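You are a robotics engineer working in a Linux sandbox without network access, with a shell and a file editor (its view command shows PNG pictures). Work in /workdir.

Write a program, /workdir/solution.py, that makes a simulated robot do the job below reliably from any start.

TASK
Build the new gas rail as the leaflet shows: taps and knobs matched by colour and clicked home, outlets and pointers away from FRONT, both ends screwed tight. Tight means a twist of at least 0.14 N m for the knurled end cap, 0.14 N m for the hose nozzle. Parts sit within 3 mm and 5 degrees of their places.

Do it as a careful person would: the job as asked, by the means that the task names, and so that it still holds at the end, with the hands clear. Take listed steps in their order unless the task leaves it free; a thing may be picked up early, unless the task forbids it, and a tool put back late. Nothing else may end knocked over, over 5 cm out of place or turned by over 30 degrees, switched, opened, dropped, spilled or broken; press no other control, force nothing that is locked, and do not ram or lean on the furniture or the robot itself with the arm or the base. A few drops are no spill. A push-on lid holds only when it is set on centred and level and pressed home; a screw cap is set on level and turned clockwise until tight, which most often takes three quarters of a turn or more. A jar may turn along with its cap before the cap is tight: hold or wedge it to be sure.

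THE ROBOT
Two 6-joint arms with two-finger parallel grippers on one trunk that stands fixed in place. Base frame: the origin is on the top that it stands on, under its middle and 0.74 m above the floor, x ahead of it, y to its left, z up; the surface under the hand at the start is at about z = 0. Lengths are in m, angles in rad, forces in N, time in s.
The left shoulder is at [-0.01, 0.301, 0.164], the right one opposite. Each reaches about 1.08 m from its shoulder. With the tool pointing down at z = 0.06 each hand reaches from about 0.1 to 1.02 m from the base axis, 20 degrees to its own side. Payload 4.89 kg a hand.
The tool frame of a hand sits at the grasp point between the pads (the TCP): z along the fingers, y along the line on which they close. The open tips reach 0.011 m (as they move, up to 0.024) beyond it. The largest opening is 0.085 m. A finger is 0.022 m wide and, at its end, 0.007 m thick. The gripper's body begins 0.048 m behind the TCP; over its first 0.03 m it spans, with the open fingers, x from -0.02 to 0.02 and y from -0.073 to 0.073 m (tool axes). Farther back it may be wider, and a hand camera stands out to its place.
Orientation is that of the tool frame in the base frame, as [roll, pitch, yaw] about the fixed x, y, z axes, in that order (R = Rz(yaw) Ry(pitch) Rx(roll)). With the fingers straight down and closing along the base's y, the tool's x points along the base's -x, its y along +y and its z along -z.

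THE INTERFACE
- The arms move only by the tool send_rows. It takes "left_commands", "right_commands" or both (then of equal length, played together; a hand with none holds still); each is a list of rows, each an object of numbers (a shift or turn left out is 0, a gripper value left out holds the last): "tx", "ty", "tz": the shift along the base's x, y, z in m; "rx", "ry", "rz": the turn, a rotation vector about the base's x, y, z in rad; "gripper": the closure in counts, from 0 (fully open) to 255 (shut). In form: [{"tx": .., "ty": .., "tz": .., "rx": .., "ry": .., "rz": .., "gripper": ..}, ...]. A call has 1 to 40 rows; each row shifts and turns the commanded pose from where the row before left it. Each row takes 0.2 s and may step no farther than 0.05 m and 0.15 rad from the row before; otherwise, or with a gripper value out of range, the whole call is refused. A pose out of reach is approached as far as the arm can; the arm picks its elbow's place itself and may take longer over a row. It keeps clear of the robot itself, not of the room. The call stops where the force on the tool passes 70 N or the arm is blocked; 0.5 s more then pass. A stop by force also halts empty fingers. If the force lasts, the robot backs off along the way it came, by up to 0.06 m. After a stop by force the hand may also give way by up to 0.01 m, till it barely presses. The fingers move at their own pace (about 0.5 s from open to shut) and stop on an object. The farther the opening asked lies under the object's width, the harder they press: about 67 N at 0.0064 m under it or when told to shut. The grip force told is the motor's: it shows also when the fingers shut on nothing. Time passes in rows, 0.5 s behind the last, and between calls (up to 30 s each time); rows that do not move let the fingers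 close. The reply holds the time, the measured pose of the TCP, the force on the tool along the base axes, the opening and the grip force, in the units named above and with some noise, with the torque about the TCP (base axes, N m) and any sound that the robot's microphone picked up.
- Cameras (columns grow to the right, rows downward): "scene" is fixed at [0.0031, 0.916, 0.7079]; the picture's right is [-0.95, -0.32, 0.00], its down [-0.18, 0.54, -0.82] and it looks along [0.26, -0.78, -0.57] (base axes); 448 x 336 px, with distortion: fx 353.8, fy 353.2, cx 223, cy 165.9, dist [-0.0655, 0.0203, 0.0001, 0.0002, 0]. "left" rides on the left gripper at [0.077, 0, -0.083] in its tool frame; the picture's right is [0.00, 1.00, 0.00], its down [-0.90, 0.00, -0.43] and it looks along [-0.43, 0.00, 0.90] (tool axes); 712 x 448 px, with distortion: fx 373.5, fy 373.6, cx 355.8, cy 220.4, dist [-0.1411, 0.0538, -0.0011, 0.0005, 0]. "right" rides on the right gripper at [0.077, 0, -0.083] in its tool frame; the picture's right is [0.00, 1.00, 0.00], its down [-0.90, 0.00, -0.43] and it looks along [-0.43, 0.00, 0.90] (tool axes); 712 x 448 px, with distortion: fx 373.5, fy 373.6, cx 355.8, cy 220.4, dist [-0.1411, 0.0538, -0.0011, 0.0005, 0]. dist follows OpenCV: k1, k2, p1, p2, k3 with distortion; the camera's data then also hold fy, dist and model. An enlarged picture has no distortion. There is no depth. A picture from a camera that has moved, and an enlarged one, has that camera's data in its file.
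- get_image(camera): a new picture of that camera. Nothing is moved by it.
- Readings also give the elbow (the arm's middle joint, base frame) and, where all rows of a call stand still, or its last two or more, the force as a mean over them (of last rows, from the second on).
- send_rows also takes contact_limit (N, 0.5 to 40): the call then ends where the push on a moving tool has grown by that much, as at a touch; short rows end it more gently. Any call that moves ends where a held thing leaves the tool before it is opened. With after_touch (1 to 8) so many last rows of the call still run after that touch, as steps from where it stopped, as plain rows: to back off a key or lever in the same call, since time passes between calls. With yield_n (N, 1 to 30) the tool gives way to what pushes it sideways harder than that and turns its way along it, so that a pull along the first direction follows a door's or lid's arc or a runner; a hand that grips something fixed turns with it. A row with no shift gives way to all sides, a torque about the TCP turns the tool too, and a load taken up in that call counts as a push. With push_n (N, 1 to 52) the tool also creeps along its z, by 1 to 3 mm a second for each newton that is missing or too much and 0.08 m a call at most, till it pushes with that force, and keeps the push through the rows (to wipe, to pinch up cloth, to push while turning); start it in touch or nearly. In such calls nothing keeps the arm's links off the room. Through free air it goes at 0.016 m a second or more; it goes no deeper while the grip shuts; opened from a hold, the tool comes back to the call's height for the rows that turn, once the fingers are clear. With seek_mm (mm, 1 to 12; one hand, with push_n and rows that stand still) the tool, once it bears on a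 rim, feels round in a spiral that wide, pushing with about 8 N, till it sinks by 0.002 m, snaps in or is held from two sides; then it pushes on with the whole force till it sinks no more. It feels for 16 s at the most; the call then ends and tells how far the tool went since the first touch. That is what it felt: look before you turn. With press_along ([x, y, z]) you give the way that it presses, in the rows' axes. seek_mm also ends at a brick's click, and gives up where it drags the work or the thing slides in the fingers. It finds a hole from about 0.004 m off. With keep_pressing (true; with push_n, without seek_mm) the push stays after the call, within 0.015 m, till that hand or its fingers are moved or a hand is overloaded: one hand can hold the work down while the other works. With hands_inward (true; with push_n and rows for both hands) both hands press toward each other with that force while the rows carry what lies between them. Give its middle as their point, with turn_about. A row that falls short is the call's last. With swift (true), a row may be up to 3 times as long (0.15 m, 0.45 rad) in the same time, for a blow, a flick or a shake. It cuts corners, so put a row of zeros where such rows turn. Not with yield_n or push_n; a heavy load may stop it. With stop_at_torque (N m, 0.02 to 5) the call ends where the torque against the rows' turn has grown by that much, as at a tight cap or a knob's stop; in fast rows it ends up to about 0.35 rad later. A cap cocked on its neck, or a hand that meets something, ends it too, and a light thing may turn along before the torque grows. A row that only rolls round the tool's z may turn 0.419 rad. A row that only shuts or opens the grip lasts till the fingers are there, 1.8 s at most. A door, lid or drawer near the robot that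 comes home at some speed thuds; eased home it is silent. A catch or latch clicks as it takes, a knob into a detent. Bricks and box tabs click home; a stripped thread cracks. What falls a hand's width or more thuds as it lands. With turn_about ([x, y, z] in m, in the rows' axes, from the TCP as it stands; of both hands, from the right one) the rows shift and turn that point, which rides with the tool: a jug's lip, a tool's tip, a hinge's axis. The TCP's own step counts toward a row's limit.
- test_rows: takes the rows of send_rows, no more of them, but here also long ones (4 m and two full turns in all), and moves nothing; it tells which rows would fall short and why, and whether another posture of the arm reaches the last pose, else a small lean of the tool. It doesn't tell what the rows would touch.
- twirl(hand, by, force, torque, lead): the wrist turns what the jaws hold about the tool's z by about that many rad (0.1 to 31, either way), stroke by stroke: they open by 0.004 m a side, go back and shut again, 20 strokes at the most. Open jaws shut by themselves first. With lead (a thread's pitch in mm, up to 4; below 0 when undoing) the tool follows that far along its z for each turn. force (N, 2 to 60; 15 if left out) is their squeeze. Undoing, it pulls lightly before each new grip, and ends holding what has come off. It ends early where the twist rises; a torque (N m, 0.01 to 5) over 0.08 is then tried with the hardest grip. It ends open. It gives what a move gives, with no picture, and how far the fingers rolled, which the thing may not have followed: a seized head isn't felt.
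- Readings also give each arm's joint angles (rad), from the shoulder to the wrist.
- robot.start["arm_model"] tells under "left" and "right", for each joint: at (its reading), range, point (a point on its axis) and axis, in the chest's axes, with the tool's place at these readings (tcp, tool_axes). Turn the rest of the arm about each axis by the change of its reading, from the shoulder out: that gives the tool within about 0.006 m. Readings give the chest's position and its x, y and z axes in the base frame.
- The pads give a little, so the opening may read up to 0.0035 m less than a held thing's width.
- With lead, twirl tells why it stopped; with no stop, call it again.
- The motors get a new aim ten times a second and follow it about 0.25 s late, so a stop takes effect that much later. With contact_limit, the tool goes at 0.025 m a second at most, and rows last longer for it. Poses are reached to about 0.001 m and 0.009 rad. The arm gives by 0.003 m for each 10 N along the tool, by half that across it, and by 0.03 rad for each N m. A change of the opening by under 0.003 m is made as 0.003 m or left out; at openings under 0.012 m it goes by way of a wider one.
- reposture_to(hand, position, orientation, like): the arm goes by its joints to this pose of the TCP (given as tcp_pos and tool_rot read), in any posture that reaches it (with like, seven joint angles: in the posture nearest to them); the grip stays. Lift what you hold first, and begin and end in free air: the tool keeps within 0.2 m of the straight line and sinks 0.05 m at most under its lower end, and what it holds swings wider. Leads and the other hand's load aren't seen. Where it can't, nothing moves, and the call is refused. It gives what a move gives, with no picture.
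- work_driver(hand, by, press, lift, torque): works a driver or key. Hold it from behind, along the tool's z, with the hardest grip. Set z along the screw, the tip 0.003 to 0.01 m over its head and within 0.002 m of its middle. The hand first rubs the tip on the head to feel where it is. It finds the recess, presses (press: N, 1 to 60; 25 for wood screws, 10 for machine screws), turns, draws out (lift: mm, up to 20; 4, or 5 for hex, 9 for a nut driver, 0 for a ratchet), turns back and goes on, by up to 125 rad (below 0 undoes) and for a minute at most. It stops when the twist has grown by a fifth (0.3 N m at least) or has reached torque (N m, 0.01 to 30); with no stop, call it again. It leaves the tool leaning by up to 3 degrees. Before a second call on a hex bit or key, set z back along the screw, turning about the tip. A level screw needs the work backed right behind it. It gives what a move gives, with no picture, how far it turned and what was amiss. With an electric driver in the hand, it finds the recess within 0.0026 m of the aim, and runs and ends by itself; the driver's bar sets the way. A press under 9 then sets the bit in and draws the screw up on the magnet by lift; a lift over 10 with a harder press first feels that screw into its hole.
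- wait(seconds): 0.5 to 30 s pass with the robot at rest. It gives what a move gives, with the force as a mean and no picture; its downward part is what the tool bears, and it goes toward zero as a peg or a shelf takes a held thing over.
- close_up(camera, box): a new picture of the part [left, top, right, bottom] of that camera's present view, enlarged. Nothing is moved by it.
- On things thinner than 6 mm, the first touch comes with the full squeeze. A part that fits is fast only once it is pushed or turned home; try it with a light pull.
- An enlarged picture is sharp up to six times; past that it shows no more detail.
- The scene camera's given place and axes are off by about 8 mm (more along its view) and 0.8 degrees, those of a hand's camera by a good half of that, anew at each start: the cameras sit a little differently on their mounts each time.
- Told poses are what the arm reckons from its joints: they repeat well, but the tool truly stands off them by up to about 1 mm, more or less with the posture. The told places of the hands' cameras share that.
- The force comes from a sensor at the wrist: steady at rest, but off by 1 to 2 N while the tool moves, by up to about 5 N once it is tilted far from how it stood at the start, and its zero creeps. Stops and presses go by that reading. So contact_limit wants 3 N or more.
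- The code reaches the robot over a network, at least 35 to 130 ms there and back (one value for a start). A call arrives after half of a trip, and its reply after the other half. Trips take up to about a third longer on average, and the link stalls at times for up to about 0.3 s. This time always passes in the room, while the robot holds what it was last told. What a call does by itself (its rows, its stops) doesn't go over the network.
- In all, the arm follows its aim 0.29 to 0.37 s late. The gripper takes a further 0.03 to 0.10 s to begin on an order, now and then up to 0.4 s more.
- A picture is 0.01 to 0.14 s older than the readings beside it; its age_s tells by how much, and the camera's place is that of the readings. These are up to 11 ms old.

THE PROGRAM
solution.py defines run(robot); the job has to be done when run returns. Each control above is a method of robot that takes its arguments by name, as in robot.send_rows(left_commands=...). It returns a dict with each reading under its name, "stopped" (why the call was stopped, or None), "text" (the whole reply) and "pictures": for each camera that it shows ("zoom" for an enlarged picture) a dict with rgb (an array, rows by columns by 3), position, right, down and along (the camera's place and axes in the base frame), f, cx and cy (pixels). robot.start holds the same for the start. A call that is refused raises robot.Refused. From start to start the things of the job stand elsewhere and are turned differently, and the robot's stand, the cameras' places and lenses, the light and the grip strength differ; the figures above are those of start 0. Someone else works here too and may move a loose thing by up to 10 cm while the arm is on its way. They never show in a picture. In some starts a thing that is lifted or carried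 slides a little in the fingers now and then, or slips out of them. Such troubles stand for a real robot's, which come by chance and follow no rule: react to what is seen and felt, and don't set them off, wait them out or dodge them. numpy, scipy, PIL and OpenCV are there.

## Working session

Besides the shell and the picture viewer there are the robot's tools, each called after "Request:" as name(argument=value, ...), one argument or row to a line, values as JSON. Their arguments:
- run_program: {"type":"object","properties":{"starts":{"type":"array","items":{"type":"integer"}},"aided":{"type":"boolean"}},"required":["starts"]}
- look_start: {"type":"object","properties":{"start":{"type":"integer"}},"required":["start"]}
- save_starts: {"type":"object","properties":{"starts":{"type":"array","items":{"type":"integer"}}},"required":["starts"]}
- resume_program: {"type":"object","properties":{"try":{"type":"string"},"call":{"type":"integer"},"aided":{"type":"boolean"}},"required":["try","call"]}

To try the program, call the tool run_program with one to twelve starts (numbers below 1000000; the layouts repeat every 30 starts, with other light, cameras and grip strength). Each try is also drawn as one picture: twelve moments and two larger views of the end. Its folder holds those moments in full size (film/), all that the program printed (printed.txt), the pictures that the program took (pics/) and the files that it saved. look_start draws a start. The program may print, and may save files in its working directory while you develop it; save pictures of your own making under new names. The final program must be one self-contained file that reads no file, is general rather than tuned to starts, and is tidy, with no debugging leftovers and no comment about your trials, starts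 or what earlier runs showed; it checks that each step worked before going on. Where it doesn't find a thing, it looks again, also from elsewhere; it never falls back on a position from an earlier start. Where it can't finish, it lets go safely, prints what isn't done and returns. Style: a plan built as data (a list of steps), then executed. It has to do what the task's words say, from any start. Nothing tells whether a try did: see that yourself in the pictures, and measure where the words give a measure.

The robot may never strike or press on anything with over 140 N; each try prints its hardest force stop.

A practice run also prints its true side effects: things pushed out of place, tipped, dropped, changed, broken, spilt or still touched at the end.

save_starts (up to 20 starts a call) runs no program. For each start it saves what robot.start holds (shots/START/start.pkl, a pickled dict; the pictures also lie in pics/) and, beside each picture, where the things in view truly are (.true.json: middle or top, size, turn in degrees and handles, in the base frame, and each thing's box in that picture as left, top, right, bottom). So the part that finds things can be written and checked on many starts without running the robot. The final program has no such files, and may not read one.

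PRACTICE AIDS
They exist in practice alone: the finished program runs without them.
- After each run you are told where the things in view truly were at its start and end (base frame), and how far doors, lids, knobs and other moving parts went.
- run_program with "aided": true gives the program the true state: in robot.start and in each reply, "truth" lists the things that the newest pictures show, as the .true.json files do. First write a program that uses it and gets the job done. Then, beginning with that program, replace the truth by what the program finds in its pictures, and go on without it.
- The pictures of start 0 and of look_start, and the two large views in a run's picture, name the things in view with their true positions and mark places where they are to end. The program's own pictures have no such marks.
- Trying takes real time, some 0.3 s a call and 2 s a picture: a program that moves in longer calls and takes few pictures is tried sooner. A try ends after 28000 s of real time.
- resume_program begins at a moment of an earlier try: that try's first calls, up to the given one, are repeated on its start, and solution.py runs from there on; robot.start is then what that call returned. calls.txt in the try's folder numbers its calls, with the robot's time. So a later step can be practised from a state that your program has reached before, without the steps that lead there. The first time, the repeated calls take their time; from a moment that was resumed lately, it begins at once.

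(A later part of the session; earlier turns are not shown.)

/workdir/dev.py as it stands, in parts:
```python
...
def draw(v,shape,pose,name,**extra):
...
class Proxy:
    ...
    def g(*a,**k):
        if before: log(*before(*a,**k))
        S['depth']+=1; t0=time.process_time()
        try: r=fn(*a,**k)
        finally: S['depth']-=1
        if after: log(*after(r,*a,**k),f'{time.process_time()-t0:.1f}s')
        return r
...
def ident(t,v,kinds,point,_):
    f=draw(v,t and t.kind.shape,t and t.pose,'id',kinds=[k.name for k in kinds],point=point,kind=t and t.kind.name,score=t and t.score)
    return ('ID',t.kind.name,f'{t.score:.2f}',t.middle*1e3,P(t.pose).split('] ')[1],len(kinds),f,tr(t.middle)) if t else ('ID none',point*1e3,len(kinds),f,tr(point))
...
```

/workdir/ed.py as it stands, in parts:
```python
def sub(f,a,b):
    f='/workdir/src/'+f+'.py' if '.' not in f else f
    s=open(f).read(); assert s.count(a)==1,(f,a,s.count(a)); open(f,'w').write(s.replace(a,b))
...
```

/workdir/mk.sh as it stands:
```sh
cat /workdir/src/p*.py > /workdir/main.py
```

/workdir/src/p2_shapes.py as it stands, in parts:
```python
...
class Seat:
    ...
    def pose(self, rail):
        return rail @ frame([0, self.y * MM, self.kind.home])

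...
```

```bash
cd /workdir && cat src/p6*.py src/p7*.py
```

```text
# ---------------------------------------------------------------- the job

SEARCH_SPOTS = [(0.43, 0.03), (0.43, -0.12), (0.43, 0.18), (0.33, 0.03), (0.52, 0.03)]    # in the base frame
SURVEY_SPOTS = dict(right=[(0.05, -0.22), (-0.08, -0.2)], left=[(0.05, 0.1), (0.05, 0.37)])    # on the board
FURTHER_SPOTS = dict(right=[(0.1, -0.35), (0.1, -0.08), (-0.05, -0.33), (-0.1, -0.05)], left=[(0.1, 0.25), (-0.06, 0.15), (0.1, 0)])
TIGHT = 0.18    # N m, with a margin over the 0.14 that is asked


class Job:
    """The robot at the bench, and what it knows of the work."""

    def __init__(self, robot):
        self.arms = {side: Arm(robot, side) for side in ('left', 'right')}
        self.arm = None      # the arm at work; the other one is parked
        self.rail = self.board = None
        self.loose = []      # the parts that have been seen lying about
        self.filled = []     # the seats that have their part
        self.fastened = set()
        self.stands = {}     # where in the rack each tap was seen standing
        self.seat = None     # the seat that is being filled
        self.taken = None    # the grip by which the held part was taken

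    # ------------------------------------------------------------ moving about

    def built(self, but=None):
        return [(seat.kind.shape, seat.pose(self.rail)) for seat in self.filled if seat is not but]

    def obstacles(self, but=None):
        posts = [arm.base + lathe((78, 0), (78, 235)) for arm in self.arms.values()] + [lathe((65, 0), (65, 900))]
        if self.board is None:
            return Obstacles(posts + [block((-900, -900, 0), (900, 900, 150))], np.eye(3))
        things = [(BOARD, self.board), (RAIL, self.rail), *self.built(but)]
        things += [(thing.kind.shape, thing.pose) for thing in self.loose if thing is not but]
        solids = [apply(pose, solid) for shape, pose in things for solid in shape.solids]
        return Obstacles(posts + solids + [apply(self.board, solid) for solid in SURROUNDINGS], self.board[:3, :3])

    def route(self, goal, opening):
        """The lowest clear way to a pose: straight up, across, and straight down. None if there is none."""
        arm, obstacles = self.arm, self.obstacles()
        for height in np.arange(0.06, 0.45, 0.02):
            ends = np.array([shifted(pose, max(0, height - pose[2, 3]) * Z) for pose in (arm.pose, goal)])
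            joints, leeway = arm.solve(ends)
            length = max(norm(ends[1, :3, 3] - ends[0, :3, 3]) / 0.04, abs(joints[1] - joints[0]).max() / 0.11)
            path = np.linspace(*joints, 3 * min(int(length) + 1, 34) + 1)
            if leeway.min() > 0 and obstacles.room(*arm.balls(path, opening, arm.load), 0.012).min() > 0:
                return [ends[0], *(arm.links(path[3:-1:3])[:, -1] @ arm.tool if len(path) > 4 else []), ends[1], goal]
        return None

    def travel(self, goal, opening=None, then=()):
        """Goes to a pose if there is a way there, and on to the poses that are to follow; says whether it did."""
        arm = self.arm
        poses = self.route(goal, max(arm.opening, opening or 0))
        if poses is None or not arm.allows([*poses, *then]):
            return False
        if poses[0][2, 3] > arm.pose[2, 3] + 0.002:
            arm.move(poses[0])
        arm.follow(poses[1:-1], poses[-1:], opening=opening)
        return True

    def go_above(self, tools, height, opening=None, but=None):
        """Goes to a height over the best of these tool poses; returns that pose."""
        costs = strain(self.arm, tools, opening or self.arm.opening + RELEASE_GAP, self.obstacles(but))
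        for i in np.argsort(costs)[:12]:
            if costs[i] < np.inf and self.travel(shifted(tools[i], height * Z), opening, [tools[i]]):
                return tools[i]
        raise Setback(f'the {self.arm.side} hand has no clear way')

    def park(self, arm):
        place = frame(arm.base * [1, 0.7, 0] + [0.24, 0, 0.62], DOWN)
        if norm(arm.pose[:3, 3] - place[:3, 3]) > 0.02:
            self.arm = arm
            if not self.travel(place, OPEN):
                raise Setback(f'the {arm.side} arm cannot be parked')

    def use(self, arm):
        for other in self.arms.values():
            if other is not arm:
                self.park(other)
        self.arm = arm
        return arm

    # ------------------------------------------------------------ looking

    def look(self, point=None, half=0.04, behind=()):
        """A view that leaves out what lies behind the fingers and behind some other things."""
        arm = self.arm
        return arm.picture(point, half).hide([(hand_shape(arm.opening), arm.pose), *behind])

    def look_at_rail(self):
        arm = self.arm
        return self.look(behind=[(arm.load.kind.shape, arm.pose @ arm.load.pose)] if arm.load else [])

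    def look_at_bench(self, point=None):
        return self.look(point, 0.05, [(MANIFOLD, self.rail), *self.built()])

    def find_rail(self):
        for x, y in SEARCH_SPOTS:
            if self.travel(self.arm.overhead(np.array([x, y, 0.47])), None if self.arm.load else OPEN):
                view = self.look_at_rail()
                merit, pose = search_rail(view)
                if merit > 0.28:
                    self.rail = pose
                    return view
        raise Setback('the rail is not to be seen')

    def set_up(self, side):
        """Finds the rail and the board, and calibrates this hand's camera on them."""
        arm = self.use(self.arms[side])
        views = [self.find_rail()]
        self.board = self.rail
        for heading, y in ((70, 0.06), (0, 0), (-70, -0.06)):
            if self.travel(self.rail @ frame([0, y, 0.22], turn(heading * DEG * Z) @ DOWN)):
                views.append(self.look_at_rail())
        self.rail, misfit = calibrate(views, self.rail)
        if len(views) < 4 or misfit > 1:
            arm.camera.mount = frame()
            raise Setback(f'the {side} camera could not be calibrated')
        view = views[0].hide([(RAIL, self.rail)])
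        self.board = refine(view, BOARD, slide(view, BOARD, self.rail, 20, 2.5)[1], [9, 9, .1, .1, .1, 2], (5, 4, 3, 2, 2))
        balance_colours(view, self.board)

    def check_rail(self):
        """Measures the loose rail anew, with the parts on it, from where the hand is; returns the fit's score."""
        shape = assembly([(RAIL, frame()), *((seat.kind.shape, seat.pose(frame())) for seat in self.filled)])
        merit, pose = fit_rail(self.look_at_rail(), shape, self.rail, 1.5, (3, 2, 1.5, 1, 0.7, 0.5))
        if merit > 0.3:
            self.rail = pose
        return merit

    def hover(self, seat, tools, height, opening=None):
        """Goes over a seat, wherever the rail may have got to; the tool's poses are given in the seat's frame."""
        self.go_above(seat.pose(self.rail) @ tools, height, opening, but=seat)
        if self.check_rail() < 0.5:
            self.find_rail()
            self.go_above(seat.pose(self.rail) @ tools, height, opening, but=seat)
            self.check_rail()

    def terrain(self, points):
        """The height of the surface under each point."""
        heights = np.zeros(len(points))
        for pose, solid in ((self.board, BOARD.solids[0]), (self.board, BOARD.solids[1]), (self.rail, RAIL.solids[0])):
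            heights[(abs(apply(inv(pose), points) - solid.mean(0)) < np.ptp(solid, axis=0) / 2)[:, :2].all(1)] = solid[:, 2].max()
        return heights

    def identify(self, point, kinds):
        """Takes a close look at a point; notes and returns the part that lies there, if any."""
        thing = recognise(self.look_at_bench(point), kinds, point, self.terrain, self.seat and self.seat.kind)
        if thing is None or thing.score < SEEN:
            return None
        twins = [other for other in self.loose if norm(other.middle - thing.middle) < 0.02]
        if any(other.score > thing.score for other in twins):
            return None
        self.loose = [other for other in self.loose if other not in twins] + [thing]
        if thing.kind.family == 'tap' and thing.upright and thing.score > SURE:
            self.stands.setdefault(thing.kind, thing.pose)
        return thing

    def scan(self, spot):
        """Looks down from over a spot of the board, and brings the list of loose parts up to date."""
        if not self.travel(self.arm.overhead(apply(self.board, np.r_[spot, 0.42])), OPEN):
            return
        view = self.look_at_bench()
        found = blobs(view)

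        def at(thing, pixel):
            return norm(view.pixels(thing.middle) - pixel) < 25 * view.scale(thing.middle)

        self.loose = [thing for thing in self.loose if not view.shows(thing.middle) or any(at(thing, pixel) for pixel, _ in found)]
        for pixel, shares in found:
            point = view.ground(pixel, 0.022)
            x, y, _ = apply(inv(self.board), point)
            on_bench = x < 0.175 and -0.41 < y < 0.475 and point[0] > 0.02
            near = view.shows(point) and angle(view.pose[:3, 3] - point, Z) < 35 * DEG
            if on_bench and near and suspects(shares) and not any(at(thing, pixel) and thing.score > SURE for thing in self.loose):
                self.identify(point, suspects(shares))

    def survey(self, side):
        self.use(self.arms[side])
        for spot in SURVEY_SPOTS[side]:
            self.scan(spot)

    def find(self, kind):
        """The likeliest loose part of this kind; looks round the bench for it if none is known."""
        def best():
            return max((thing for thing in self.loose if thing.kind is kind), key=lambda thing: thing.score, default=None)

        sides = sorted(self.arms, key=lambda side: self.arms[side] is not self.arm)
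        for side, spot in ((side, spot) for side in sides for spot in SURVEY_SPOTS[side] + FURTHER_SPOTS[side]):
            if best() and best().score > LIKELY:
                break
            for thing in self.loose:
                if thing.kind.family == kind.family:    # it may have been taken for one of another colour
                    thing.score = min(thing.score, SURE)
            self.use(self.arms[side])
            self.scan(spot)
        if best() is None:
            raise Setback(f'no {kind.name} is to be seen')
        return best()

    def look_again(self, thing):
        self.loose.remove(thing)
        seen = self.identify(thing.middle, [kind for kind in KINDS if kind.family == thing.kind.family])
        if seen is None or seen.kind is not thing.kind:
            raise Setback(f'the {thing.kind.name} is not where it was seen')
        return seen

    def check_load(self):
        """Measures how the part lies in the fingers: it can only shift along the pads and pitch between them."""
        arm, load = self.arm, self.arm.load
        shape, axes = load.kind.shape, arm.pose[:3, :3]
        expected, middle = arm.pose @ load.pose, apply(arm.pose, load.middle)
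        view = self.look(middle, 0.042)
        guesses = [nudged(expected, middle, np.array([x, 0, z, 0, pitch, 0]), axes)
                   for x, z, pitch in product((-4, -2, 0, 2, 4), (-2, 0, 2, 4, 6, 8), (-16, -8, 0, 8, 16))]
        guesses.sort(key=lambda pose: agreement(view, shape, pose, 0.7)[0])
        merit, pose = polish(view, shape, [expected] + guesses[-4:], [2, 0.4, 2, 0.4, 4, 0.4], axes)
        if merit < SEEN:
            raise Setback(f'the {load.kind.name} is not seen in the fingers')
        load.pose = inv(arm.pose) @ pose

    # ------------------------------------------------------------ taking and putting

    def stopovers(self, thing):
        """Sets of poses at which a part may be set down to be taken anew: standing, nearly so, or lying handily."""
        kind, others = thing.kind, [other.middle for other in self.loose if other is not thing]
        spots = [self.board @ frame([-0.1, y, 0.012]) for y in (0, 0.06, -0.06, 0.12, -0.12)]
        spot = max(spots, key=lambda spot: min([0.1] + [norm(spot[:3, 3] - other) for other in others]))

        def laid(headings, tilt):
            poses = (headings[:, None] @ frame(rotation=turn(tilt * Y)) @ spins(24)).reshape(-1, 4, 4)
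            return spot @ shifted(poses, -np.outer(apply(poses, kind.shape.points)[..., 2].min(1), Z))

        if kind.family != 'tap':
            yield spot @ spins(24)
            yield laid(spins(12), kind.steady)
        elif kind in self.stands:
            yield self.stands[kind] @ spins(24)
        yield laid(spins(4)[1::2], np.pi / 2)

    def choose(self, thing, seat):
        """The best grip by which the part can get to its seat, or else to a better place."""
        obstacles = self.obstacles(but=thing)
        direct = [seat.pose(self.rail) @ seat.spins] if thing.kind.round or thing.upright else []
        options = grips(self.arms.values(), thing, obstacles, self.arm)
        for goals in [*direct, *self.stopovers(thing)]:
            (options, untried), refusals = tee(options), 0
            for grip in untried:
                ends = handy(goals, grip.load)
                if len(ends) and strain(grip.arm, ends, grip.width + RELEASE_GAP, obstacles).min() < np.inf:
                    self.use(grip.arm)
                    poses = self.route(shifted(grip.tool, LOOK_FROM * Z), grip.opening)
                    if poses and grip.arm.allows([*poses, grip.tool]):
                        grip.stopover = None if direct and goals is direct[0] else goals
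                        return grip
                    refusals += 1
                    if refusals > 40:
                        break
        raise Setback(f'there is no way to take the {thing.kind.name}')

    def take(self, seat):
        """Picks up a part for this seat."""
        thing = self.find(seat.kind)
        grip = self.choose(thing, seat)
        for _ in range(3):
            self.travel(shifted(grip.tool, LOOK_FROM * Z), grip.opening)
            thing = self.look_again(thing)
            grip = self.choose(thing, seat)
            if norm(grip.arm.pose[:2, 3] - grip.tool[:2, 3]) < 0.025:
                break
        arm = grip.arm
        if not self.travel(shifted(grip.tool, 0.035 * Z), grip.opening):
            raise Setback(f'there is no way to the {thing.kind.name}')
        self.loose.remove(thing)
        self.descend(grip.tool)
        arm.grip(0)
        if abs(arm.opening - grip.width) > 0.003:
            raise Setback(f'the fingers did not close on the {thing.kind.name}')
        miss = (grip.tool[:3, 3] - arm.pose[:3, 3]) @ arm.pose[:3, :3] * [1, 0, 1]
        arm.load, arm.span, self.taken = Thing(thing.kind, shifted(grip.load.pose, miss)), arm.opening, grip

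    def descend(self, tool):
        """Lowers the open hand to a pose below it."""
        arm, idle = self.arm, self.arm.force
        for _ in range(3):
            arm.lower(arm.pose[2, 3] - tool[2, 3], 0.005)
            if arm.pose[2, 3] < tool[2, 3] + 0.0015:
                return
            if norm(arm.force - idle) > 3:
                break
        raise Setback('the fingers met something on their way down')

    def sink(self, goals, depth, proud=0):
        """Lines the held part up by sight and lowers it to the nearest goal; says whether it went in by the depth."""
        arm = self.arm
        self.check_load()
        tool = arm.nearest(goals @ inv(arm.load.pose))

        def height():
            return arm.pose[2, 3] - tool[2, 3]

        arm.move(shifted(tool, (depth + 0.009) * Z))
        arm.home_in(shifted(tool, (depth + 0.004) * Z))
        idle, arm.clicked = arm.force, False
        arm.lower(height() - proud + 0.003)
        inside = max(depth, height()) - 0.005
        if height() > inside:
            arm.send(np.repeat(STILL, 3, 0), push_n=8, seek_mm=4, press_along=[0, 0, -1])
        if height() > inside:
            arm.rise(depth + 0.02 - height())
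            return False
        for _ in range(3):
            arm.give_way(idle, 1)
            if height() > proud + 0.0025:
                arm.lower(height() - proud)
        return True

    def set_down(self, goals):
        arm = self.arm
        for _ in range(3):
            self.go_above(handy(goals, arm.load), 0.032)
            if self.sink(goals, 0.012):
                self.loose.append(Thing(arm.load.kind, arm.pose @ arm.load.pose, SURE))
                arm.let_go()
                return
        raise Setback(f'the {arm.load.kind.name} cannot be set down')

    def insert(self, seat):
        arm, kind = self.arm, seat.kind
        depth = kind.entry - kind.home
        for _ in range(3):
            self.hover(seat, seat.spins @ inv(arm.load.pose), depth + 0.02)
            if self.sink(seat.pose(self.rail) @ seat.spins, depth, kind.proud):
                arm.load = None
                self.filled.append(seat)
                return
        raise Setback(f'the {kind.name} does not go onto its seat')

    def put_on(self, seat):
        """Brings a part to its seat, by way of other places if it has to be turned upright first."""
        if self.seat is seat and seat not in self.filled and not self.arm.load and self.examine(seat)[0] > SURE:
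            self.filled.append(seat)    # it fell onto its seat
        self.seat = seat
        for _ in range(5):
            if seat in self.filled:
                return
            if not self.arm.load:
                self.take(seat)
            if self.taken.stopover is None:
                self.insert(seat)
            else:
                self.set_down(self.taken.stopover)
        raise Setback(f'the {seat.kind.name} cannot be turned upright')

    # ------------------------------------------------------------ fastening

    def examine(self, seat):
        """Lets go and looks at a seat from above; returns a score, and the pose of its part in the seat's frame."""
        arm, kind = self.arm, seat.kind
        if arm.gripping:
            arm.let_go()
        self.hover(seat, seat.top_grips, 0.06, kind.width + RELEASE_GAP)
        home = seat.pose(self.rail)
        view = self.look(apply(home, kind.shape.middle), 0.042)
        guesses = [shifted(home, z * MM * Z) for z in (0, 2.5, 5, 10)]
        merit, pose = polish(view, kind.shape, guesses, [0.5, 0.5, 3, 2, 2, 6])
        return merit, inv(home) @ pose

    def measure(self, seat):
        """The pose, in the seat's frame, of the part that has been put there."""
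        merit, pose = self.examine(seat)
        if merit < SEEN:
            self.filled.remove(seat)
            self.fastened.discard(seat)
            raise Setback(f'the {seat.kind.name} is not on its seat')
        return pose

    def regrip(self, seat):
        """Puts the open fingers round a seated part, from straight above."""
        proud = np.clip(self.measure(seat)[2, 3], 0, seat.kind.proud)
        tool = self.arm.nearest(shifted(seat.pose(self.rail), proud * Z) @ seat.top_grips)
        self.arm.move(shifted(tool, 0.03 * Z))
        self.descend(tool)
        self.arm.home_in(tool)

    def click(self, seat):
        """Presses a seated part straight down, harder and harder, until it clicks."""
        arm = self.arm
        if seat in self.fastened:
            return
        if not arm.gripping or angle(arm.pose[:3, 2], -Z) > 15 * DEG:
            self.regrip(seat)
            arm.grip(0)
        idle = arm.force
        for _ in range(20):
            push = arm.force[2] - idle[2]
            if arm.clicked or push > 60:
                break
            arm.give_way(idle, push + 6)
        for _ in range(2):
            arm.give_way(idle)
        if not arm.clicked:
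            raise Setback(f'the {seat.kind.name} does not click home')
        self.fastened.add(seat)

    def screw(self, seat):
        """Turns a seated part clockwise, stroke by stroke, until it resists; then tightens it with the hardest grip."""
        arm, width = self.arm, seat.kind.width
        if seat in self.fastened:
            return
        self.regrip(seat)
        lowest = (seat.pose(self.rail) @ seat.top_grips)[0, 2, 3] - 0.001
        sense = np.sign(arm.axes[-1, 2])

        def twist(by, pace, sink=0, **limits):
            steps = divided(np.r_[0, 0, 0, -by * arm.pose[:3, 2]], widest=pace)
            return arm.send(np.vstack([np.r_[-sink * Z, 0, 0, 0], steps]), **limits)

        def wind_back():
            arm.grip(width + 0.009)
            twist(2.8 - sense * arm.roll, 0.41)

        for stroke in range(7):
            wind_back()
            arm.grip(width - 0.002)
            resists = twist(-5.6, 0.41, np.clip(arm.pose[2, 3] - lowest, 0, 0.0012), stop_at_torque=0.1)
            if resists or stroke > 2:
                if sense * arm.roll < -1.5:
                    wind_back()
                arm.grip(0)
                twist(-1.2, 0.1, stop_at_torque=1.35 * TIGHT)
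                if abs(arm.read('ft_torque')[2]) > TIGHT:
                    self.fastened.add(seat)
                    return
        raise Setback(f'the {seat.kind.name} does not get tight')

    def inspect(self, seat):
        """Checks by sight that a part is home and straight; a switch's play on the spindle blurs its height."""
        kind, pose = seat.kind, self.measure(seat)
        error = angle(pose[:3, 2], Z) if kind.round else norm(turn_between(frame(), pose))
        if error > 5 * DEG or abs(pose[2, 3]) > (0.005 if kind is SWITCH else 0.003):
            self.fastened.discard(seat)
            raise Setback(f'the {kind.name} is not home and straight')

    # ------------------------------------------------------------ setbacks

    def let_go_safely(self):
        """Puts a held part back where it came from, and opens the hand."""
        arm = self.arm
        if arm.load:
            self.go_above(self.taken.tool[None], 0.02)
            idle = arm.force
            arm.lower(0.023)
            arm.give_way(idle)
        if arm.gripping:
            arm.let_go()

    def recover(self):
        self.let_go_safely()
        if self.board is not None:
            x, y, _ = apply(inv(self.board), self.arm.pose[:3, 3])
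            self.scan((np.clip(x + 0.05, -0.08, 0.08), np.clip(y, -0.3, 0.3)))

    def stand_clear(self, _=None):
        self.let_go_safely()
        for arm in self.arms.values():
            self.park(arm)


# ---------------------------------------------------------------- the plan

@dataclass
class Step:
    title: str
    subject: object
    actions: tuple


SCREWED = Job.put_on, Job.screw, Job.inspect
CLICKED = Job.put_on, Job.click, Job.inspect
PLAN = [
    *(Step(f'look over the bench with the {side} hand', side, (Job.set_up, Job.survey)) for side in ('right', 'left')),
    Step('screw on the hose nozzle', Seat(NOZZLE, STUD_Y['nozzle']), SCREWED),
    Step('screw on the end cap', Seat(CAP, STUD_Y['cap']), SCREWED),
    *(Step(f'click in the {colour} tap', Seat(TAPS[colour], y), CLICKED) for colour, y in SOCKET_Y.items()),
    *(Step(f'set a switch on the {colour} tap', Seat(SWITCH, y), (Job.put_on, Job.inspect)) for colour, y in SOCKET_Y.items()),
    *(Step(f'click on the {colour} knob', Seat(KNOBS[colour], y), CLICKED) for colour, y in SOCKET_Y.items()),
]
ATTEMPTS = 7


def attempt(robot, job, actions, *subject):
    """Does the actions in turn; says whether they all went through."""
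    try:
        for action in actions:
            action(job, *subject)
    except (Setback, robot.Refused) as setback:
        print(f'Setback: {setback}')
        return False
    return True


def carry_out(robot, job, step):
    for _ in range(ATTEMPTS):
        if attempt(robot, job, step.actions, step.subject):
            return True
        attempt(robot, job, [Job.recover])
    return False


def run(robot):
    job, left_to_do = Job(robot), list(PLAN)
    while left_to_do and carry_out(robot, job, left_to_do[0]):
        left_to_do.pop(0)
    attempt(robot, job, [Job.stand_clear])
    print('Not done: ' + '; '.join(step.title for step in left_to_do) if left_to_do else 'The gas rail is built.')
```

```bash
cd /workdir && cat dev.py rep.py t_plan.py ed.py
```

```text
"""Development wrapper: logs to log.txt and saves overlays; main.py stays clean."""
import os; os.environ['OMP_NUM_THREADS']='1'; os.environ['OPENBLAS_NUM_THREADS']='1'
import sys,time,functools,traceback,importlib.util,pickle
import numpy as np, cv2
cv2.setNumThreads(1)
spec=importlib.util.spec_from_file_location('main','/workdir/main.py'); m=importlib.util.module_from_spec(spec); sys.modules['main']=m; spec.loader.exec_module(m)
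np.set_printoptions(precision=1,suppress=True,linewidth=200)
S=dict(t=0,n=0,job=None,k=0,truth=None,depth=0,bad=0,calls=0)
MAXBAD,MAXT,MAXCPU=8,1900,420
class Abort(BaseException): pass
LOG=open('log.txt','w')
def log(*a): print(f"{S['t']:6.1f} #{S['calls']}",' '*S['depth'],*a,file=LOG,flush=True)
def P(p): return f"{p[:3,3]*1e3} tilt{m.angle(p[:3,2],m.Z)/m.DEG:.0f} z>{np.arctan2(p[1,2],p[0,2])/m.DEG:.0f} x>{np.arctan2(p[1,0],p[0,0])/m.DEG:.0f}"
_vi=m.View.__init__
def vi(v,p,c): _vi(v,p,c); v.picture=p
m.View.__init__=vi
def draw(v,shape,pose,name,**extra):
    im=np.ascontiguousarray(v.rgb[...,::-1]).copy()
    if shape is not None:
        px=v.outline(shape,pose)[1]
        for u in px[m.sample(v.free,px)>0]: cv2.circle(im,tuple((u*16).round().astype(int)),14,(255,0,255),-1,cv2.LINE_AA,4)
    S['k']+=1; f=f"o{S['k']:03d}_{name.replace(' ','_')}"; cv2.imwrite(f+'.jpg',im,[1,80])
    p=dict(v.picture); p['png']=cv2.imencode('.png',p.pop('rgb'))[1]
    j=S['job']; a=j.arm
    pickle.dump(dict(p=p,mount=v.camera.mount,tint=v.camera.tint,free=np.packbits(v.free),pose=pose,rail=j.rail,board=j.board,tool=a.pose,opening=a.opening,truth=S['truth'],**extra),open(f+'.pkl','wb'))
    return f[:4]
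class Proxy:
    def __init__(s,r): s._r=r; s.start=r.start; s.Refused=r.Refused
    def __getattr__(s,name):
        def f(**k):
            if S['t']>MAXT or S['bad']>MAXBAD or time.process_time()>MAXCPU: raise Abort()
            r=getattr(s._r,name)(**k); S['t']=r.get('time',S['t']); S['calls']+=1
            if name=='send_rows':
                h='left' if 'left_commands' in k else 'right'; rows=k[h+'_commands']
                d=np.array([[x.get(c,0) for c in('tx','ty','tz','rx','ry','rz')] for x in rows]).sum(0)
                log('.',h[0],len(rows),d[:3]*1e3,f'{np.linalg.norm(d[3:]):.2f}',rows[0].get('gripper',''),' '.join(f'{a[:4]}={b}' for a,b in k.items() if 'comm' not in a and 'along' not in a),'->',np.array(r[h+'_tcp_pos'])*1e3,'F',np.array(r[h+'_ft_force']),'Tz',r[h+'_ft_torque'][2],'w',round(r[h+'_gripper_width']*1e3,1),round(r[h+'_finger_force']),'q',round(r[h+'_joint angles'][-1],2),r.get('heard') or '',(r['stopped'] or '').split('hand): ')[-1].split('; the commanded')[0][:110])
            elif name=='test_rows':
                if 'short' in r['text']: log('oracle',r['text'][:200])
            if r.get('truth'): S['truth']=r['truth']['things'] if isinstance(r['truth'],dict) else r['truth']
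            return r
        return f
def wrap(owner,name,after=None,before=None):
    fn=getattr(owner,name)
    @functools.wraps(fn)
    def g(*a,**k):
        if before: log(*before(*a,**k))
        S['depth']+=1; t0=time.process_time()
        try: r=fn(*a,**k)
        finally: S['depth']-=1
        if after: log(*after(r,*a,**k),f'{time.process_time()-t0:.1f}s')
        return r
    setattr(owner,name,g)
_ji=m.Job.__init__
def ji(j,r): _ji(j,r); S['job']=j
m.Job.__init__=ji
def tr(p):
    if not S['truth']: return ''
    t=min((t for t in S['truth'] if 'centre' in t),key=lambda t:np.linalg.norm(t['centre']-p)); return f"TRUE {t['name'][:12]} {(t['centre']-p)*1e3} y{t.get('yaw')} t{t.get('tilt')}" if np.linalg.norm(t['centre']-p)<.03 else 'JUNK'
def ident(t,v,kinds,point,_):
    f=draw(v,t and t.kind.shape,t and t.pose,'id',kinds=[k.name for k in kinds],point=point,kind=t and t.kind.name,score=t and t.score)
    return ('ID',t.kind.name,f'{t.score:.2f}',t.middle*1e3,P(t.pose).split('] ')[1],len(kinds),f,tr(t.middle)) if t else ('ID none',point*1e3,len(kinds),f,tr(point))
wrap(m,'recognise',ident)
_pol=m.polish
def pol(v,shape,guesses,*a,**k):
    r=_pol(v,shape,guesses,*a,**k)
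    who=sys._getframe(1).f_code.co_name
    if who!='fitted':
        g=guesses[0]; ax=a[1] if len(a)>1 else np.eye(3); kind=[x.name for x in m.KINDS if x.shape is shape][0]
        log('FIT',who,kind,f'{r[0]:.2f}','d',(m.apply(r[1],shape.middle)-m.apply(g,shape.middle))@ax*1e3,m.turn_between(g,r[1])@ax/m.DEG,draw(v,shape,r[1],who,guess=g,kind=kind,score=r[0]))
    return r
m.polish=pol
wrap(m,'fit_rail',lambda r,v,g,*a:('RAIL',f'{r[0]:.2f}',r[1][:3,3]*1e3,(r[1][:3,3]-g[:3,3])*1e3,f'{np.arctan2(r[1][1,0],r[1][0,0])/m.DEG:.2f}',draw(v,m.RAIL,r[1],'rail',guess=g) if r[0]<.45 else ''))
wrap(m,'calibrate',lambda r,v,g:('CAL',len(v),P(r[0]),f'{r[1]:.2f}',v[0].camera.mount[:3,3]*1e3,m.turn_between(np.eye(4),v[0].camera.mount)/m.DEG))
wrap(m.Job,'choose',lambda g,job,t,seat:('GRIP',t.kind.name,g.arm.side,f'cost {g.cost:.1f} lean {m.angle(g.tool[:3,2],-m.Z)/m.DEG:.0f} slant {m.slant(g.load.pose)/m.DEG:.0f} open {g.opening*1e3:.0f}','tool',g.tool[:3,3]*1e3,'hold',g.load.middle*1e3,g.load.pose[:3,2].round(2).tolist(),'goal',g.goals[0][:3,3]*1e3))
def nm(x): return x.kind.name if isinstance(x,m.Seat) else x if isinstance(x,str) else np.array(x)*1e3 if isinstance(x,tuple) else ''
for n in('set_up','put_on','screw','click','inspect','recover','insert','set_down','scan','regrip'):
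    wrap(m.Job,n,before=lambda job,*a,n=n:('==',n,*[nm(x) for x in a]))
for st in m.PLAN: st.actions=tuple(getattr(m.Job,a.__name__) for a in st.actions)
def _print(*a): S['bad']+=1; log('!!',*a); print(f"{S['t']:.0f}",*a)
m.print=_print
def run(robot):
    try: m.run(Proxy(robot))
    except Abort: log('!! ABORT'); print('ABORT')
    except Exception: log('!!',traceback.format_exc()); raise
    finally: log('!! cpu',round(time.process_time()))
"""Short report of run logs: python rep.py 016"""
import sys,glob,re
import numpy as np
for d in sorted(sum((glob.glob(f'/workdir/runs/{a}*') for a in sys.argv[1:]),[])):
    try: L=open(d+'/log.txt').read().split('\n')
    except Exception: print(d,'no log'); continue
    print('=====',d.split('/')[-1])
    junk=[];orc=0;seek=[];ctx=''
    for l in L:
        s=l.strip()
        if '==' in s: ctx=s.split('==')[1].strip()
        if '!!' in s or s.startswith(('File','Trace')) or re.match(r'\w+Error',s): print('  ',s[:170])
        elif ' ID ' in s:
            m=re.search(r'ID (\w+ \w+) (0\.\d\d)',s)
            if m:
                sc=float(m[2])
                if 'JUNK' in s and sc>.2: junk.append((sc,m[1],re.search(r'o\d\d\d',s)[0]))
                elif 'JUNK' not in s and .2<sc<.45: print('  ',s[:170])
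        elif ' FIT ' in s:
            m=re.search(r'(0\.\d\d) d \[(.*?)\] \[(.*?)\]',s); sc=float(m[1]); dd=np.array(m[2].split(),float); rr=np.array(m[3].split(),float)
            if sc<.45 or abs(rr).max()>(9 if 'check' in s else 3) or ('check' in s and abs(dd).max()>4) or (ctx.startswith('inspect') and abs(dd).max()>2): print('  ',s[:150],'|',ctx)
        elif ' RAIL ' in s:
            m=re.search(r'RAIL (0\.\d\d) \[.*?\] \[(.*?)\]',s)
            if not ctx.startswith('set_up') and (float(m[1])<.5 or abs(np.array(m[2].split(),float)).max()>2): print('  ',s[:120],'|',ctx)
        elif 'oracle' in s: orc+=1
        elif 'seek' in s: seek.append(s.split()[0]+' '+ctx)
    print('   junk',sorted(junk)[::-1][:4],'oracle',orc,'seek',seek)
import os; os.environ['OMP_NUM_THREADS']='1'
from main import *
import pickle,time,sys,re
np.set_printoptions(precision=2,suppress=True,linewidth=170)
L={int(b.split()[0]):[(m[0].strip(),np.array(eval(m[1])),m[2],m[3]) for m in re.findall(r'([a-z \-]+) (\[[^\]]+\]) y(\S+) t(\w+)',b.split('\n')[1])] for b in open('layouts.txt').read().split('== ')[1:]}
class Fake:
    class Refused(Exception): pass
    def __init__(s,n): s.start=pickle.load(open(f'shots/{n}/start.pkl','rb'))
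    def test_rows(s,**k): return {'text':'ok'}
def world(n):
    job=Job(Fake(n)); T=L[n]
    M=[t[1] for t in T if 'manifold' in t[0] or 'board' in t[0]]
    M=M[0] if M else [t[1] for t in T if 'large tap' in t[0]][0]-[-.09,.258,0]
    job.rail=job.board=frame([M[0],M[1],0]); job.arm=job.arms['left']; job.use=lambda a:setattr(job,'arm',a)
    for name,c,yaw,tilt in T:
        col=dict(small='blue',medium='green',large='white').get(name.split()[0])
        k=NOZZLE if 'nozzle' in name else CAP if 'cap' in name else SWITCH if 'switch' in name else TAPS[col] if name.endswith(' tap') else KNOBS[col] if 'knob' in name else None
        if k is None: continue
        yaw=float(yaw)*DEG; t=float(tilt)*DEG
        if k.round: R=turn(Z*(yaw+YAW0 if k is not SWITCH or t>1.4 else np.pi))@turn(Y*t)
        else: R=turn(Z*(yaw+np.pi/2))
        mid=dict(nozzle=[0,0,24.5],cap=[0,0,11],switch=[0,0,5.5],tap=[8,0,18.5],knob=[0,0,13.5])[k.family]
        job.loose.append(Thing(k,frame(c-R@np.array(mid)*MM,R)))
    return job,M
YAW0=0
if __name__=='__main__':
  YAW0=float(sys.argv[1])*DEG
  for n in map(int,sys.argv[2:]):
    job,M=world(n); out=[]; t0=time.time()
    for st in PLAN[2:]:
        seat=st.subject; th=[t for t in job.loose if t.kind is seat.kind]
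        if not th: continue
        th=th[0]
        try:
            g=job.choose(th,seat); dest='' if norm(g.goals[0]-seat.pose(job.rail))<.05 else 'UP' if len(g.goals)==24 else 'LIE'
            lean=angle(g.tool[:3,2],-Z)/DEG; sl=slant(g.load.pose)/DEG
            if lean>1 or g.cost>1.3 or dest or g.opening-th.kind.width<.01: out.append(f"{seat.kind.family}:{g.arm.side[0]} c{g.cost:.1f} l{lean:.0f} s{sl:.0f}{'v' if g.load.pose[0,2]<-.25 else ''} g{(g.opening-th.kind.width)*1e3:.0f} {dest}")
        except Setback as e: out.append('FAIL '+str(e))
        job.loose.remove(th); job.filled.append(seat)
    print(n,round(time.time()-t0),' | '.join(out),flush=True)
def sub(f,a,b):
    f='/workdir/src/'+f+'.py' if '.' not in f else f
    s=open(f).read(); assert s.count(a)==1,(f,a,s.count(a)); open(f,'w').write(s.replace(a,b))
def between(f,a,b,new):
    f='/workdir/src/'+f+'.py' if '.' not in f else f
    s=open(f).read(); assert s.count(a)==1,(a,s.count(a)); i=s.index(a); j=s.index(b,i) if b else len(s); open(f,'w').write(s[:i]+new+s[j:])
```

```bash
cd /workdir && cat od.py t_id.py t_one.py t_part.py ov.py
```

```text
"""Offline access to saved overlays."""
from dv import *
def get(f):
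    d=pickle.load(open(f,'rb')); p=d['p']; p['rgb']=cv2.imdecode(p.pop('png'),1)
    cam=Camera(); cam.mount,cam.tint=d['mount'],d['tint']; v=View(p,cam)
    v.free=np.unpackbits(d['free'])[:v.free.size].reshape(v.free.shape); d['view']=v; return d
def files(run,*ks): return [glob.glob(f'/workdir/runs/{run}/o{int(k):03d}_*.pkl')[0] for k in ks]
BY={k.name:k for k in KINDS}
def plain_for(run,d):
    """The plain picture taken from the same place as a saved overlay."""
    for f in sorted(glob.glob(f'/workdir/runs/{run}/pics/*[lr]*t.json')):
        if 'true' not in f and norm(np.array(json.load(open(f))['position'])-d['p']['position'])<3e-4: return View(pic(f[:-5]+'.png'),d['view'].camera)
from od import *
ims=[];names=[]
for f in sorted(sum((glob.glob(f'runs/{a}*/o*_id.pkl') for a in sys.argv[2:]),[])):
    d=get(f); v=d['view']
    if sys.argv[1]!='all' and not any(sys.argv[1] in k for k in d['kinds']): continue
    T=min(d['truth'] or [dict(centre=[9,9,9],name='')],key=lambda t:norm(np.array(t['centre'])-d['point'])); true=norm(np.array(T['centre'])-d['point'])<.03
    t0=time.time(); blue=float(sample(cv2.GaussianBlur(v.colour('blue'),(0,0),8*v.scale(d['point'])),v.pixels(d['point'])))
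    t=recognise(v,[BY[k] for k in d['kinds']],d['point'],fake(d['rail'],d['board']).terrain,BY.get(d.get('wanted')) or [k for k in KINDS if sys.argv[1] in k.name+'all'][0])
    if t and (t.score>.15 or (d['score'] or 0)>.3):
        print(f[5:-7],f"was {d['kind']} {d['score']:.2f} now {t.kind.name} {t.score:.2f} tilt {angle(t.pose[:3,2],Z)/DEG:.0f}",*([T['name'][:12],T['tilt'],(np.array(T['centre'])-t.middle)*1e3] if true else ['JUNK']),f'{time.time()-t0:.1f}s blue {blue:.2f}',flush=True) if (t.score<.45 or not true) else 0
        if t.score<.45: ims.append(crop(v,draw(v,t.kind.shape,t.pose),t.middle,30)); names.append(f[14:-7]+f' {t.score:.2f}')
if ims: sheet(ims[:30],'v/a.png',cols=5,w=320,names=names)
from od import *
d=get(files(sys.argv[1],sys.argv[2])[0]); v=d['view']; ims=[];names=[]
_p=main.polish
def pol(view,shape,guesses,*a,**k):
    r=_p(view,shape,guesses,*a,**k); kind=[x for x in KINDS if x.shape is shape][0]
    print(kind.name,[ (round(angle(g[:3,2],Z)/DEG),round(np.arctan2(g[1,2],g[0,2])/DEG)) for g in guesses],apply(guesses[0],shape.middle)*1e3,'->',round(r[0],2),apply(r[1],shape.middle)*1e3,round(angle(r[1][:3,2],Z)/DEG),round(np.arctan2(r[1][1,2],r[1][0,2])/DEG),'free',round(standing_free(v,Thing(kind,r[1])),2),'sup',supported(Thing(kind,r[1]),T))
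    ims.append(crop(v,draw(v,shape,r[1],spots=True),d['point'],35)); names.append(f'{r[0]:.2f}'); return r
main.polish=pol
T=fake(d['rail'],d['board']).terrain
t=recognise(v,[BY[k] for k in d['kinds']],d['point'],T,BY.get(sys.argv[3]) if len(sys.argv)>3 else None); print(t.kind.name,t.score,t.middle*1e3,[x for x in d['truth'] or [] if norm(np.array(x['centre'])-d['point'])<.04])
sheet(ims,'v/a.png',cols=3,w=520,names=names)
from dv import *
cal=pickle.load(open('cal.pkl','rb'))
FAM={'knurled':'cap','nozzle':'nozzle','switch':'switch','gas tap':'tap','control':'knob'}
CEN=dict(cap=[0,0,11],nozzle=[0,0,24.5],switch=[0,0,5.5],tap=[8,0,18.5],knob=[0,0,13.5])
rng=np.random.default_rng(0); ims=[];names=[]
for n,fam in FAM.items():
  if len(sys.argv)>1 and fam not in sys.argv[1:]: continue
  for s in STARTS:
    z=load(s)
    for k in z:
        if n in k:
            t0=time.time()
            h=k.split('_')[0]; cam=Camera(); cam.mount,cam.tint,rail=cal[s,h]; v=View(z[k],cam)
            T=min(truth(z[k],n) or [dict(centre=[0,0,0],yaw=0,tilt=0)],key=lambda t:norm(v.pixels(np.array(t['centre']))-[356,224])); C=np.array(T['centre'])
            if not C.any(): continue
            rail=frame(rail[:3,3]); v.hide([(hand_shape(OPEN),tool_of(v)),(MANIFOLD,rail)])
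            t=recognise(v,[x for x in KINDS if x.family==fam or 'all' in sys.argv],C+rng.normal(0,.004,3),fake(rail).terrain)
            if t is None: print(s,k,'NONE'); continue
            p=t.pose; c=apply(p,np.array(CEN[t.kind.family])*MM)
            print(s,k.replace('_',' ')[:24].ljust(24),t.kind.name[:10].ljust(10),f'{t.score:.2f} {score(v,t.kind.shape,p):.2f}','err',(c-C)*1e3,'tilt',round(angle(p[:3,2],Z)/DEG),T['tilt'],*(['yaw',round((np.arctan2(p[1,0],p[0,0])/DEG-90-T['yaw']+180)%360-180,1)] if not t.kind.round else []),f'{time.time()-t0:.1f}s')
            ims.append(crop(v,draw(v,t.kind.shape,p),C,30)); names.append(f'{s} {k[5:12]}')
sheet(ims,'v/a.png',cols=6,w=320,names=names)
import sys,glob,cv2
from sheet import sheet
d=glob.glob(f'/workdir/runs/{sys.argv[1]}*')[0] if '/' not in sys.argv[1] else sys.argv[1]
fs=[glob.glob(f'{d}/o{int(k):03d}_*.jpg')[0] for k in sys.argv[2:]]
n=len(fs); cols=1 if n==1 else 2 if n<=4 else 3 if n<=9 else 4
sheet([cv2.imread(f) for f in fs],'/workdir/v/a.png',cols=cols,w=712 if n<=4 else 520 if n<=9 else 400,names=[f.split('/')[-1][:-4] for f in fs])
```

```bash
cd /workdir && python - <<'E'
from ed import *
sub('t_plan.py',"""dest='' if norm(g.goals[0]-seat.pose(job.rail))<.05 else 'UP' if len(g.goals)==24 else 'LIE'""","""dest='' if g.stopover is None else 'UP' if len(g.stopover)==24 else 'TILT' if len(g.stopover)>100 else 'LIE'""")
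sub('t_plan.py',"g.opening-th.kind.width<.01","g.opening-g.width<.01")
sub('t_plan.py',"(g.opening-th.kind.width)","(g.opening-g.width)")
sub('dev.py',"def ident(t,v,kinds,point,_):","def ident(t,v,kinds,point,_,wanted):")
sub('dev.py',"point=point,kind=t and","point=point,wanted=wanted and wanted.name,kind=t and")
sub('dev.py',"if who!='fitted':","if who!='fits':")
sub('dev.py',"lambda r,v,g,*a:('RAIL'","lambda r,v,sh,g,*a:('RAIL'")
sub('dev.py',"draw(v,m.RAIL,r[1],'rail',guess=g) if r[0]<.45","draw(v,sh,r[1],'rail',guess=g) if r[0]<.55")
sub('dev.py',"'goal',g.goals[0][:3,3]*1e3","'stopover',g.stopover is not None and len(g.stopover)")
E
sh mk.sh; time python t_plan.py 0 0 2 3 7 10 14 19 21 25 26
```

```text
0 4 nozzle:l c2.5 l20 s70v g16 TILT
2 6 nozzle:l c2.5 l30 s60 g16  | tap:r c1.5 l0 s0 g16  | switch:r c3.0 l0 s90 g16 TILT
3 3 nozzle:l c3.6 l30 s60 g16 
7 3 nozzle:l c2.5 l50 s40 g16  | knob:r c1.2 l10 s10 g16 
10 3 nozzle:r c3.3 l30 s60v g16  | cap:l c1.3 l10 s10 g16  | tap:r c1.5 l0 s0 g16 
14 3 nozzle:l c2.4 l50 s40 g16  | switch:l c1.7 l0 s0 g16 
19 4 nozzle:l c2.8 l30 s60 g16  | cap:l c4.5 l10 s77 g8 TILT
21 5 nozzle:l c4.0 l20 s70v g16 TILT | cap:r c1.5 l0 s0 g16  | switch:l c1.8 l0 s0 g16  | knob:l c1.4 l0 s0 g16 
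25 4 nozzle:l c3.2 l30 s60 g16  | cap:l c3.3 l3 s90 g16 LIE
26 2 nozzle:l c3.0 l30 s60 g16  | cap:l c0.8 l10 s10 g16  | knob:r c1.2 l10 s10 g16 
real	0m38.640s
user	0m37.897s
sys	0m0.804s
```

```bash
cd /workdir && grep -h "ID hose nozzle" runs/016*/log.txt | grep TRUE | cut -c1-200 | head -12; grep -h "GRIP hose" runs/016*/log.txt | cut -c1-200
```

```text
  71.0 #55   ID hose nozzle 0.49 [505.2 206.4  25.3] tilt90 z>-51 x>124 4 o021 TRUE hose nozzle [  6.8 -12.4   0.7] y-52.0 t90 1.6s
 131.5 #80   ID hose nozzle 0.54 [504.1 206.4  25.2] tilt90 z>-53 x>112 1 o040 TRUE hose nozzle [  7.9 -12.4   0.8] y-52.0 t90 0.7s
 149.0 #93    ID hose nozzle 0.25 [472.  241.7  25.7] tilt93 z>59 x>58 4 o041 TRUE hose nozzle [ 5.   9.3 -1.7] y-47.0 t107 3.0s
 177.7 #103   ID hose nozzle 0.15 [468.8 242.1  25.4] tilt89 z>52 x>-127 1 o048 TRUE hose nozzle [ 8.2  8.9 -1.4] y-47.0 t107 0.4s
 184.1 #107    ID hose nozzle 0.25 [471.4 242.   25.7] tilt93 z>59 x>59 4 o049 TRUE hose nozzle [ 5.6  9.  -1.7] y-47.0 t107 2.4s
 195.7 #115   ID hose nozzle 0.22 [470.8 240.4  25.7] tilt93 z>60 x>58 1 o054 TRUE hose nozzle [ 6.2 10.6 -1.7] y-47.0 t107 0.4s
  73.1 #55   ID hose nozzle 0.56 [445.6 296.3  25.3] tilt89 z>121 x>-47 4 o020 TRUE hose nozzle [-8.6  8.7  0.7] y121.0 t90 1.0s
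 132.6 #84   ID hose nozzle 0.57 [446.  294.4  25.2] tilt90 z>122 x>-164 1 o043 TRUE hose nozzle [-9.  10.6  0.8] y121.0 t90 0.4s
 280.5 #166    ID hose nozzle 0.15 [394.5 389.9  38.5] tilt0 z>131 x>0 4 o062 TRUE small gas ta [-2.5 -1.9  8.5] y0.0 t0 5.6s
 314.5 #184    ID hose nozzle 0.17 [394.8 390.   38.5] tilt0 z>85 x>-1 4 o074 TRUE small gas ta [-2.8 -2.   8.5] y0.0 t0 5.6s
  71.9 #60   ID hose nozzle 0.50 [251.8 433.   25.3] tilt90 z>-35 x>137 4 o025 TRUE hose nozzle [14.2 -9.   0.7] y-33.0 t90 0.8s
 138.8 #80   ID hose nozzle 0.51 [253.  430.9  25.4] tilt91 z>-34 x>-32 1 o039 TRUE hose nozzle [13.  -6.9  0.6] y-33.0 t90 0.4s
  97.1 #77   GRIP hose nozzle left cost 2.3 lean 10 slant 80 open 43 tool [507.2 204.   43.5] hold [ 0.  -0.  18.5] [0.98, 0.0, -0.18] goal [272.   81.7  24. ] 1.6s
 131.5 #81   GRIP hose nozzle left cost 2.2 lean 10 slant 80 open 43 tool [506.2 203.7  44.9] hold [-0.  0. 20.] [0.98, -0.0, -0.18] goal [272.   81.7  24. ] 1.7s
 149.0 #100   GRIP hose nozzle left cost 2.4 lean 30 slant 63 open 43 tool [478.5 252.6  39.8] hold [-4.   0.  18.5] [0.89, 0.0, -0.45] goal [372.2 -59.3  74. ] 0.2s
 184.1 #112   GRIP hose nozzle left cost 2.3 lean 30 slant 63 open 43 tool [477.9 252.9  39.7] hold [-4.   0.  18.5] [0.89, 0.0, -0.46] goal [372.2 -59.3  74. ] 0.2s
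 195.7 #116   GRIP hose nozzle left cost 2.2 lean 30 slant 63 open 43 tool [477.2 251.4  39.7] hold [-4.   0.  18.5] [0.89, 0.0, -0.46] goal [372.2 -59.3  74. ] 0.2s
 100.7 #81   GRIP hose nozzle left cost 2.9 lean 30 slant 59 open 43 tool [438.2 308.4  41.9] hold [-4.  -0.  21.5] [0.86, -0.0, -0.51] goal [324.1  -8.9  74. ] 0.2s
 132.6 #85   GRIP hose nozzle left cost 3.1 lean 30 slant 60 open 43 tool [438.4 306.4  41.8] hold [-4.  -0.  21.5] [0.87, -0.0, -0.5] goal [324.1  -8.9  74. ] 0.2s
 104.3 #77   GRIP hose nozzle left cost 2.5 lean 30 slant 60 open 43 tool [262.3 425.8  39.3] hold [-4.  -0.  18.5] [0.86, -0.0, -0.51] goal [322.6 -59.9  74. ] 0.2s
 138.8 #81   GRIP hose nozzle left cost 2.7 lean 30 slant 61 open 43 tool [263.5 423.8  39.4] hold [-4.  -0.  18.5] [0.87, -0.0, -0.48] goal [322.6 -59.9  74. ] 0.2s
 103.2 #78   GRIP hose nozzle left cost 2.4 lean 30 slant 62 open 43 tool [480.3 396.1  39.5] hold [-4.   0.  18.5] [0.88, -0.0, -0.47] goal [ 372.6 -110.    74. ] 0.2s
 134.0 #82   GRIP hose nozzle left cost 2.4 lean 30 slant 60 open 43 tool [478.  394.2  40.6] hold [-4. -0. 20.] [0.87, 0.0, -0.5] goal [ 372.6 -110.    74. ] 0.2s
```

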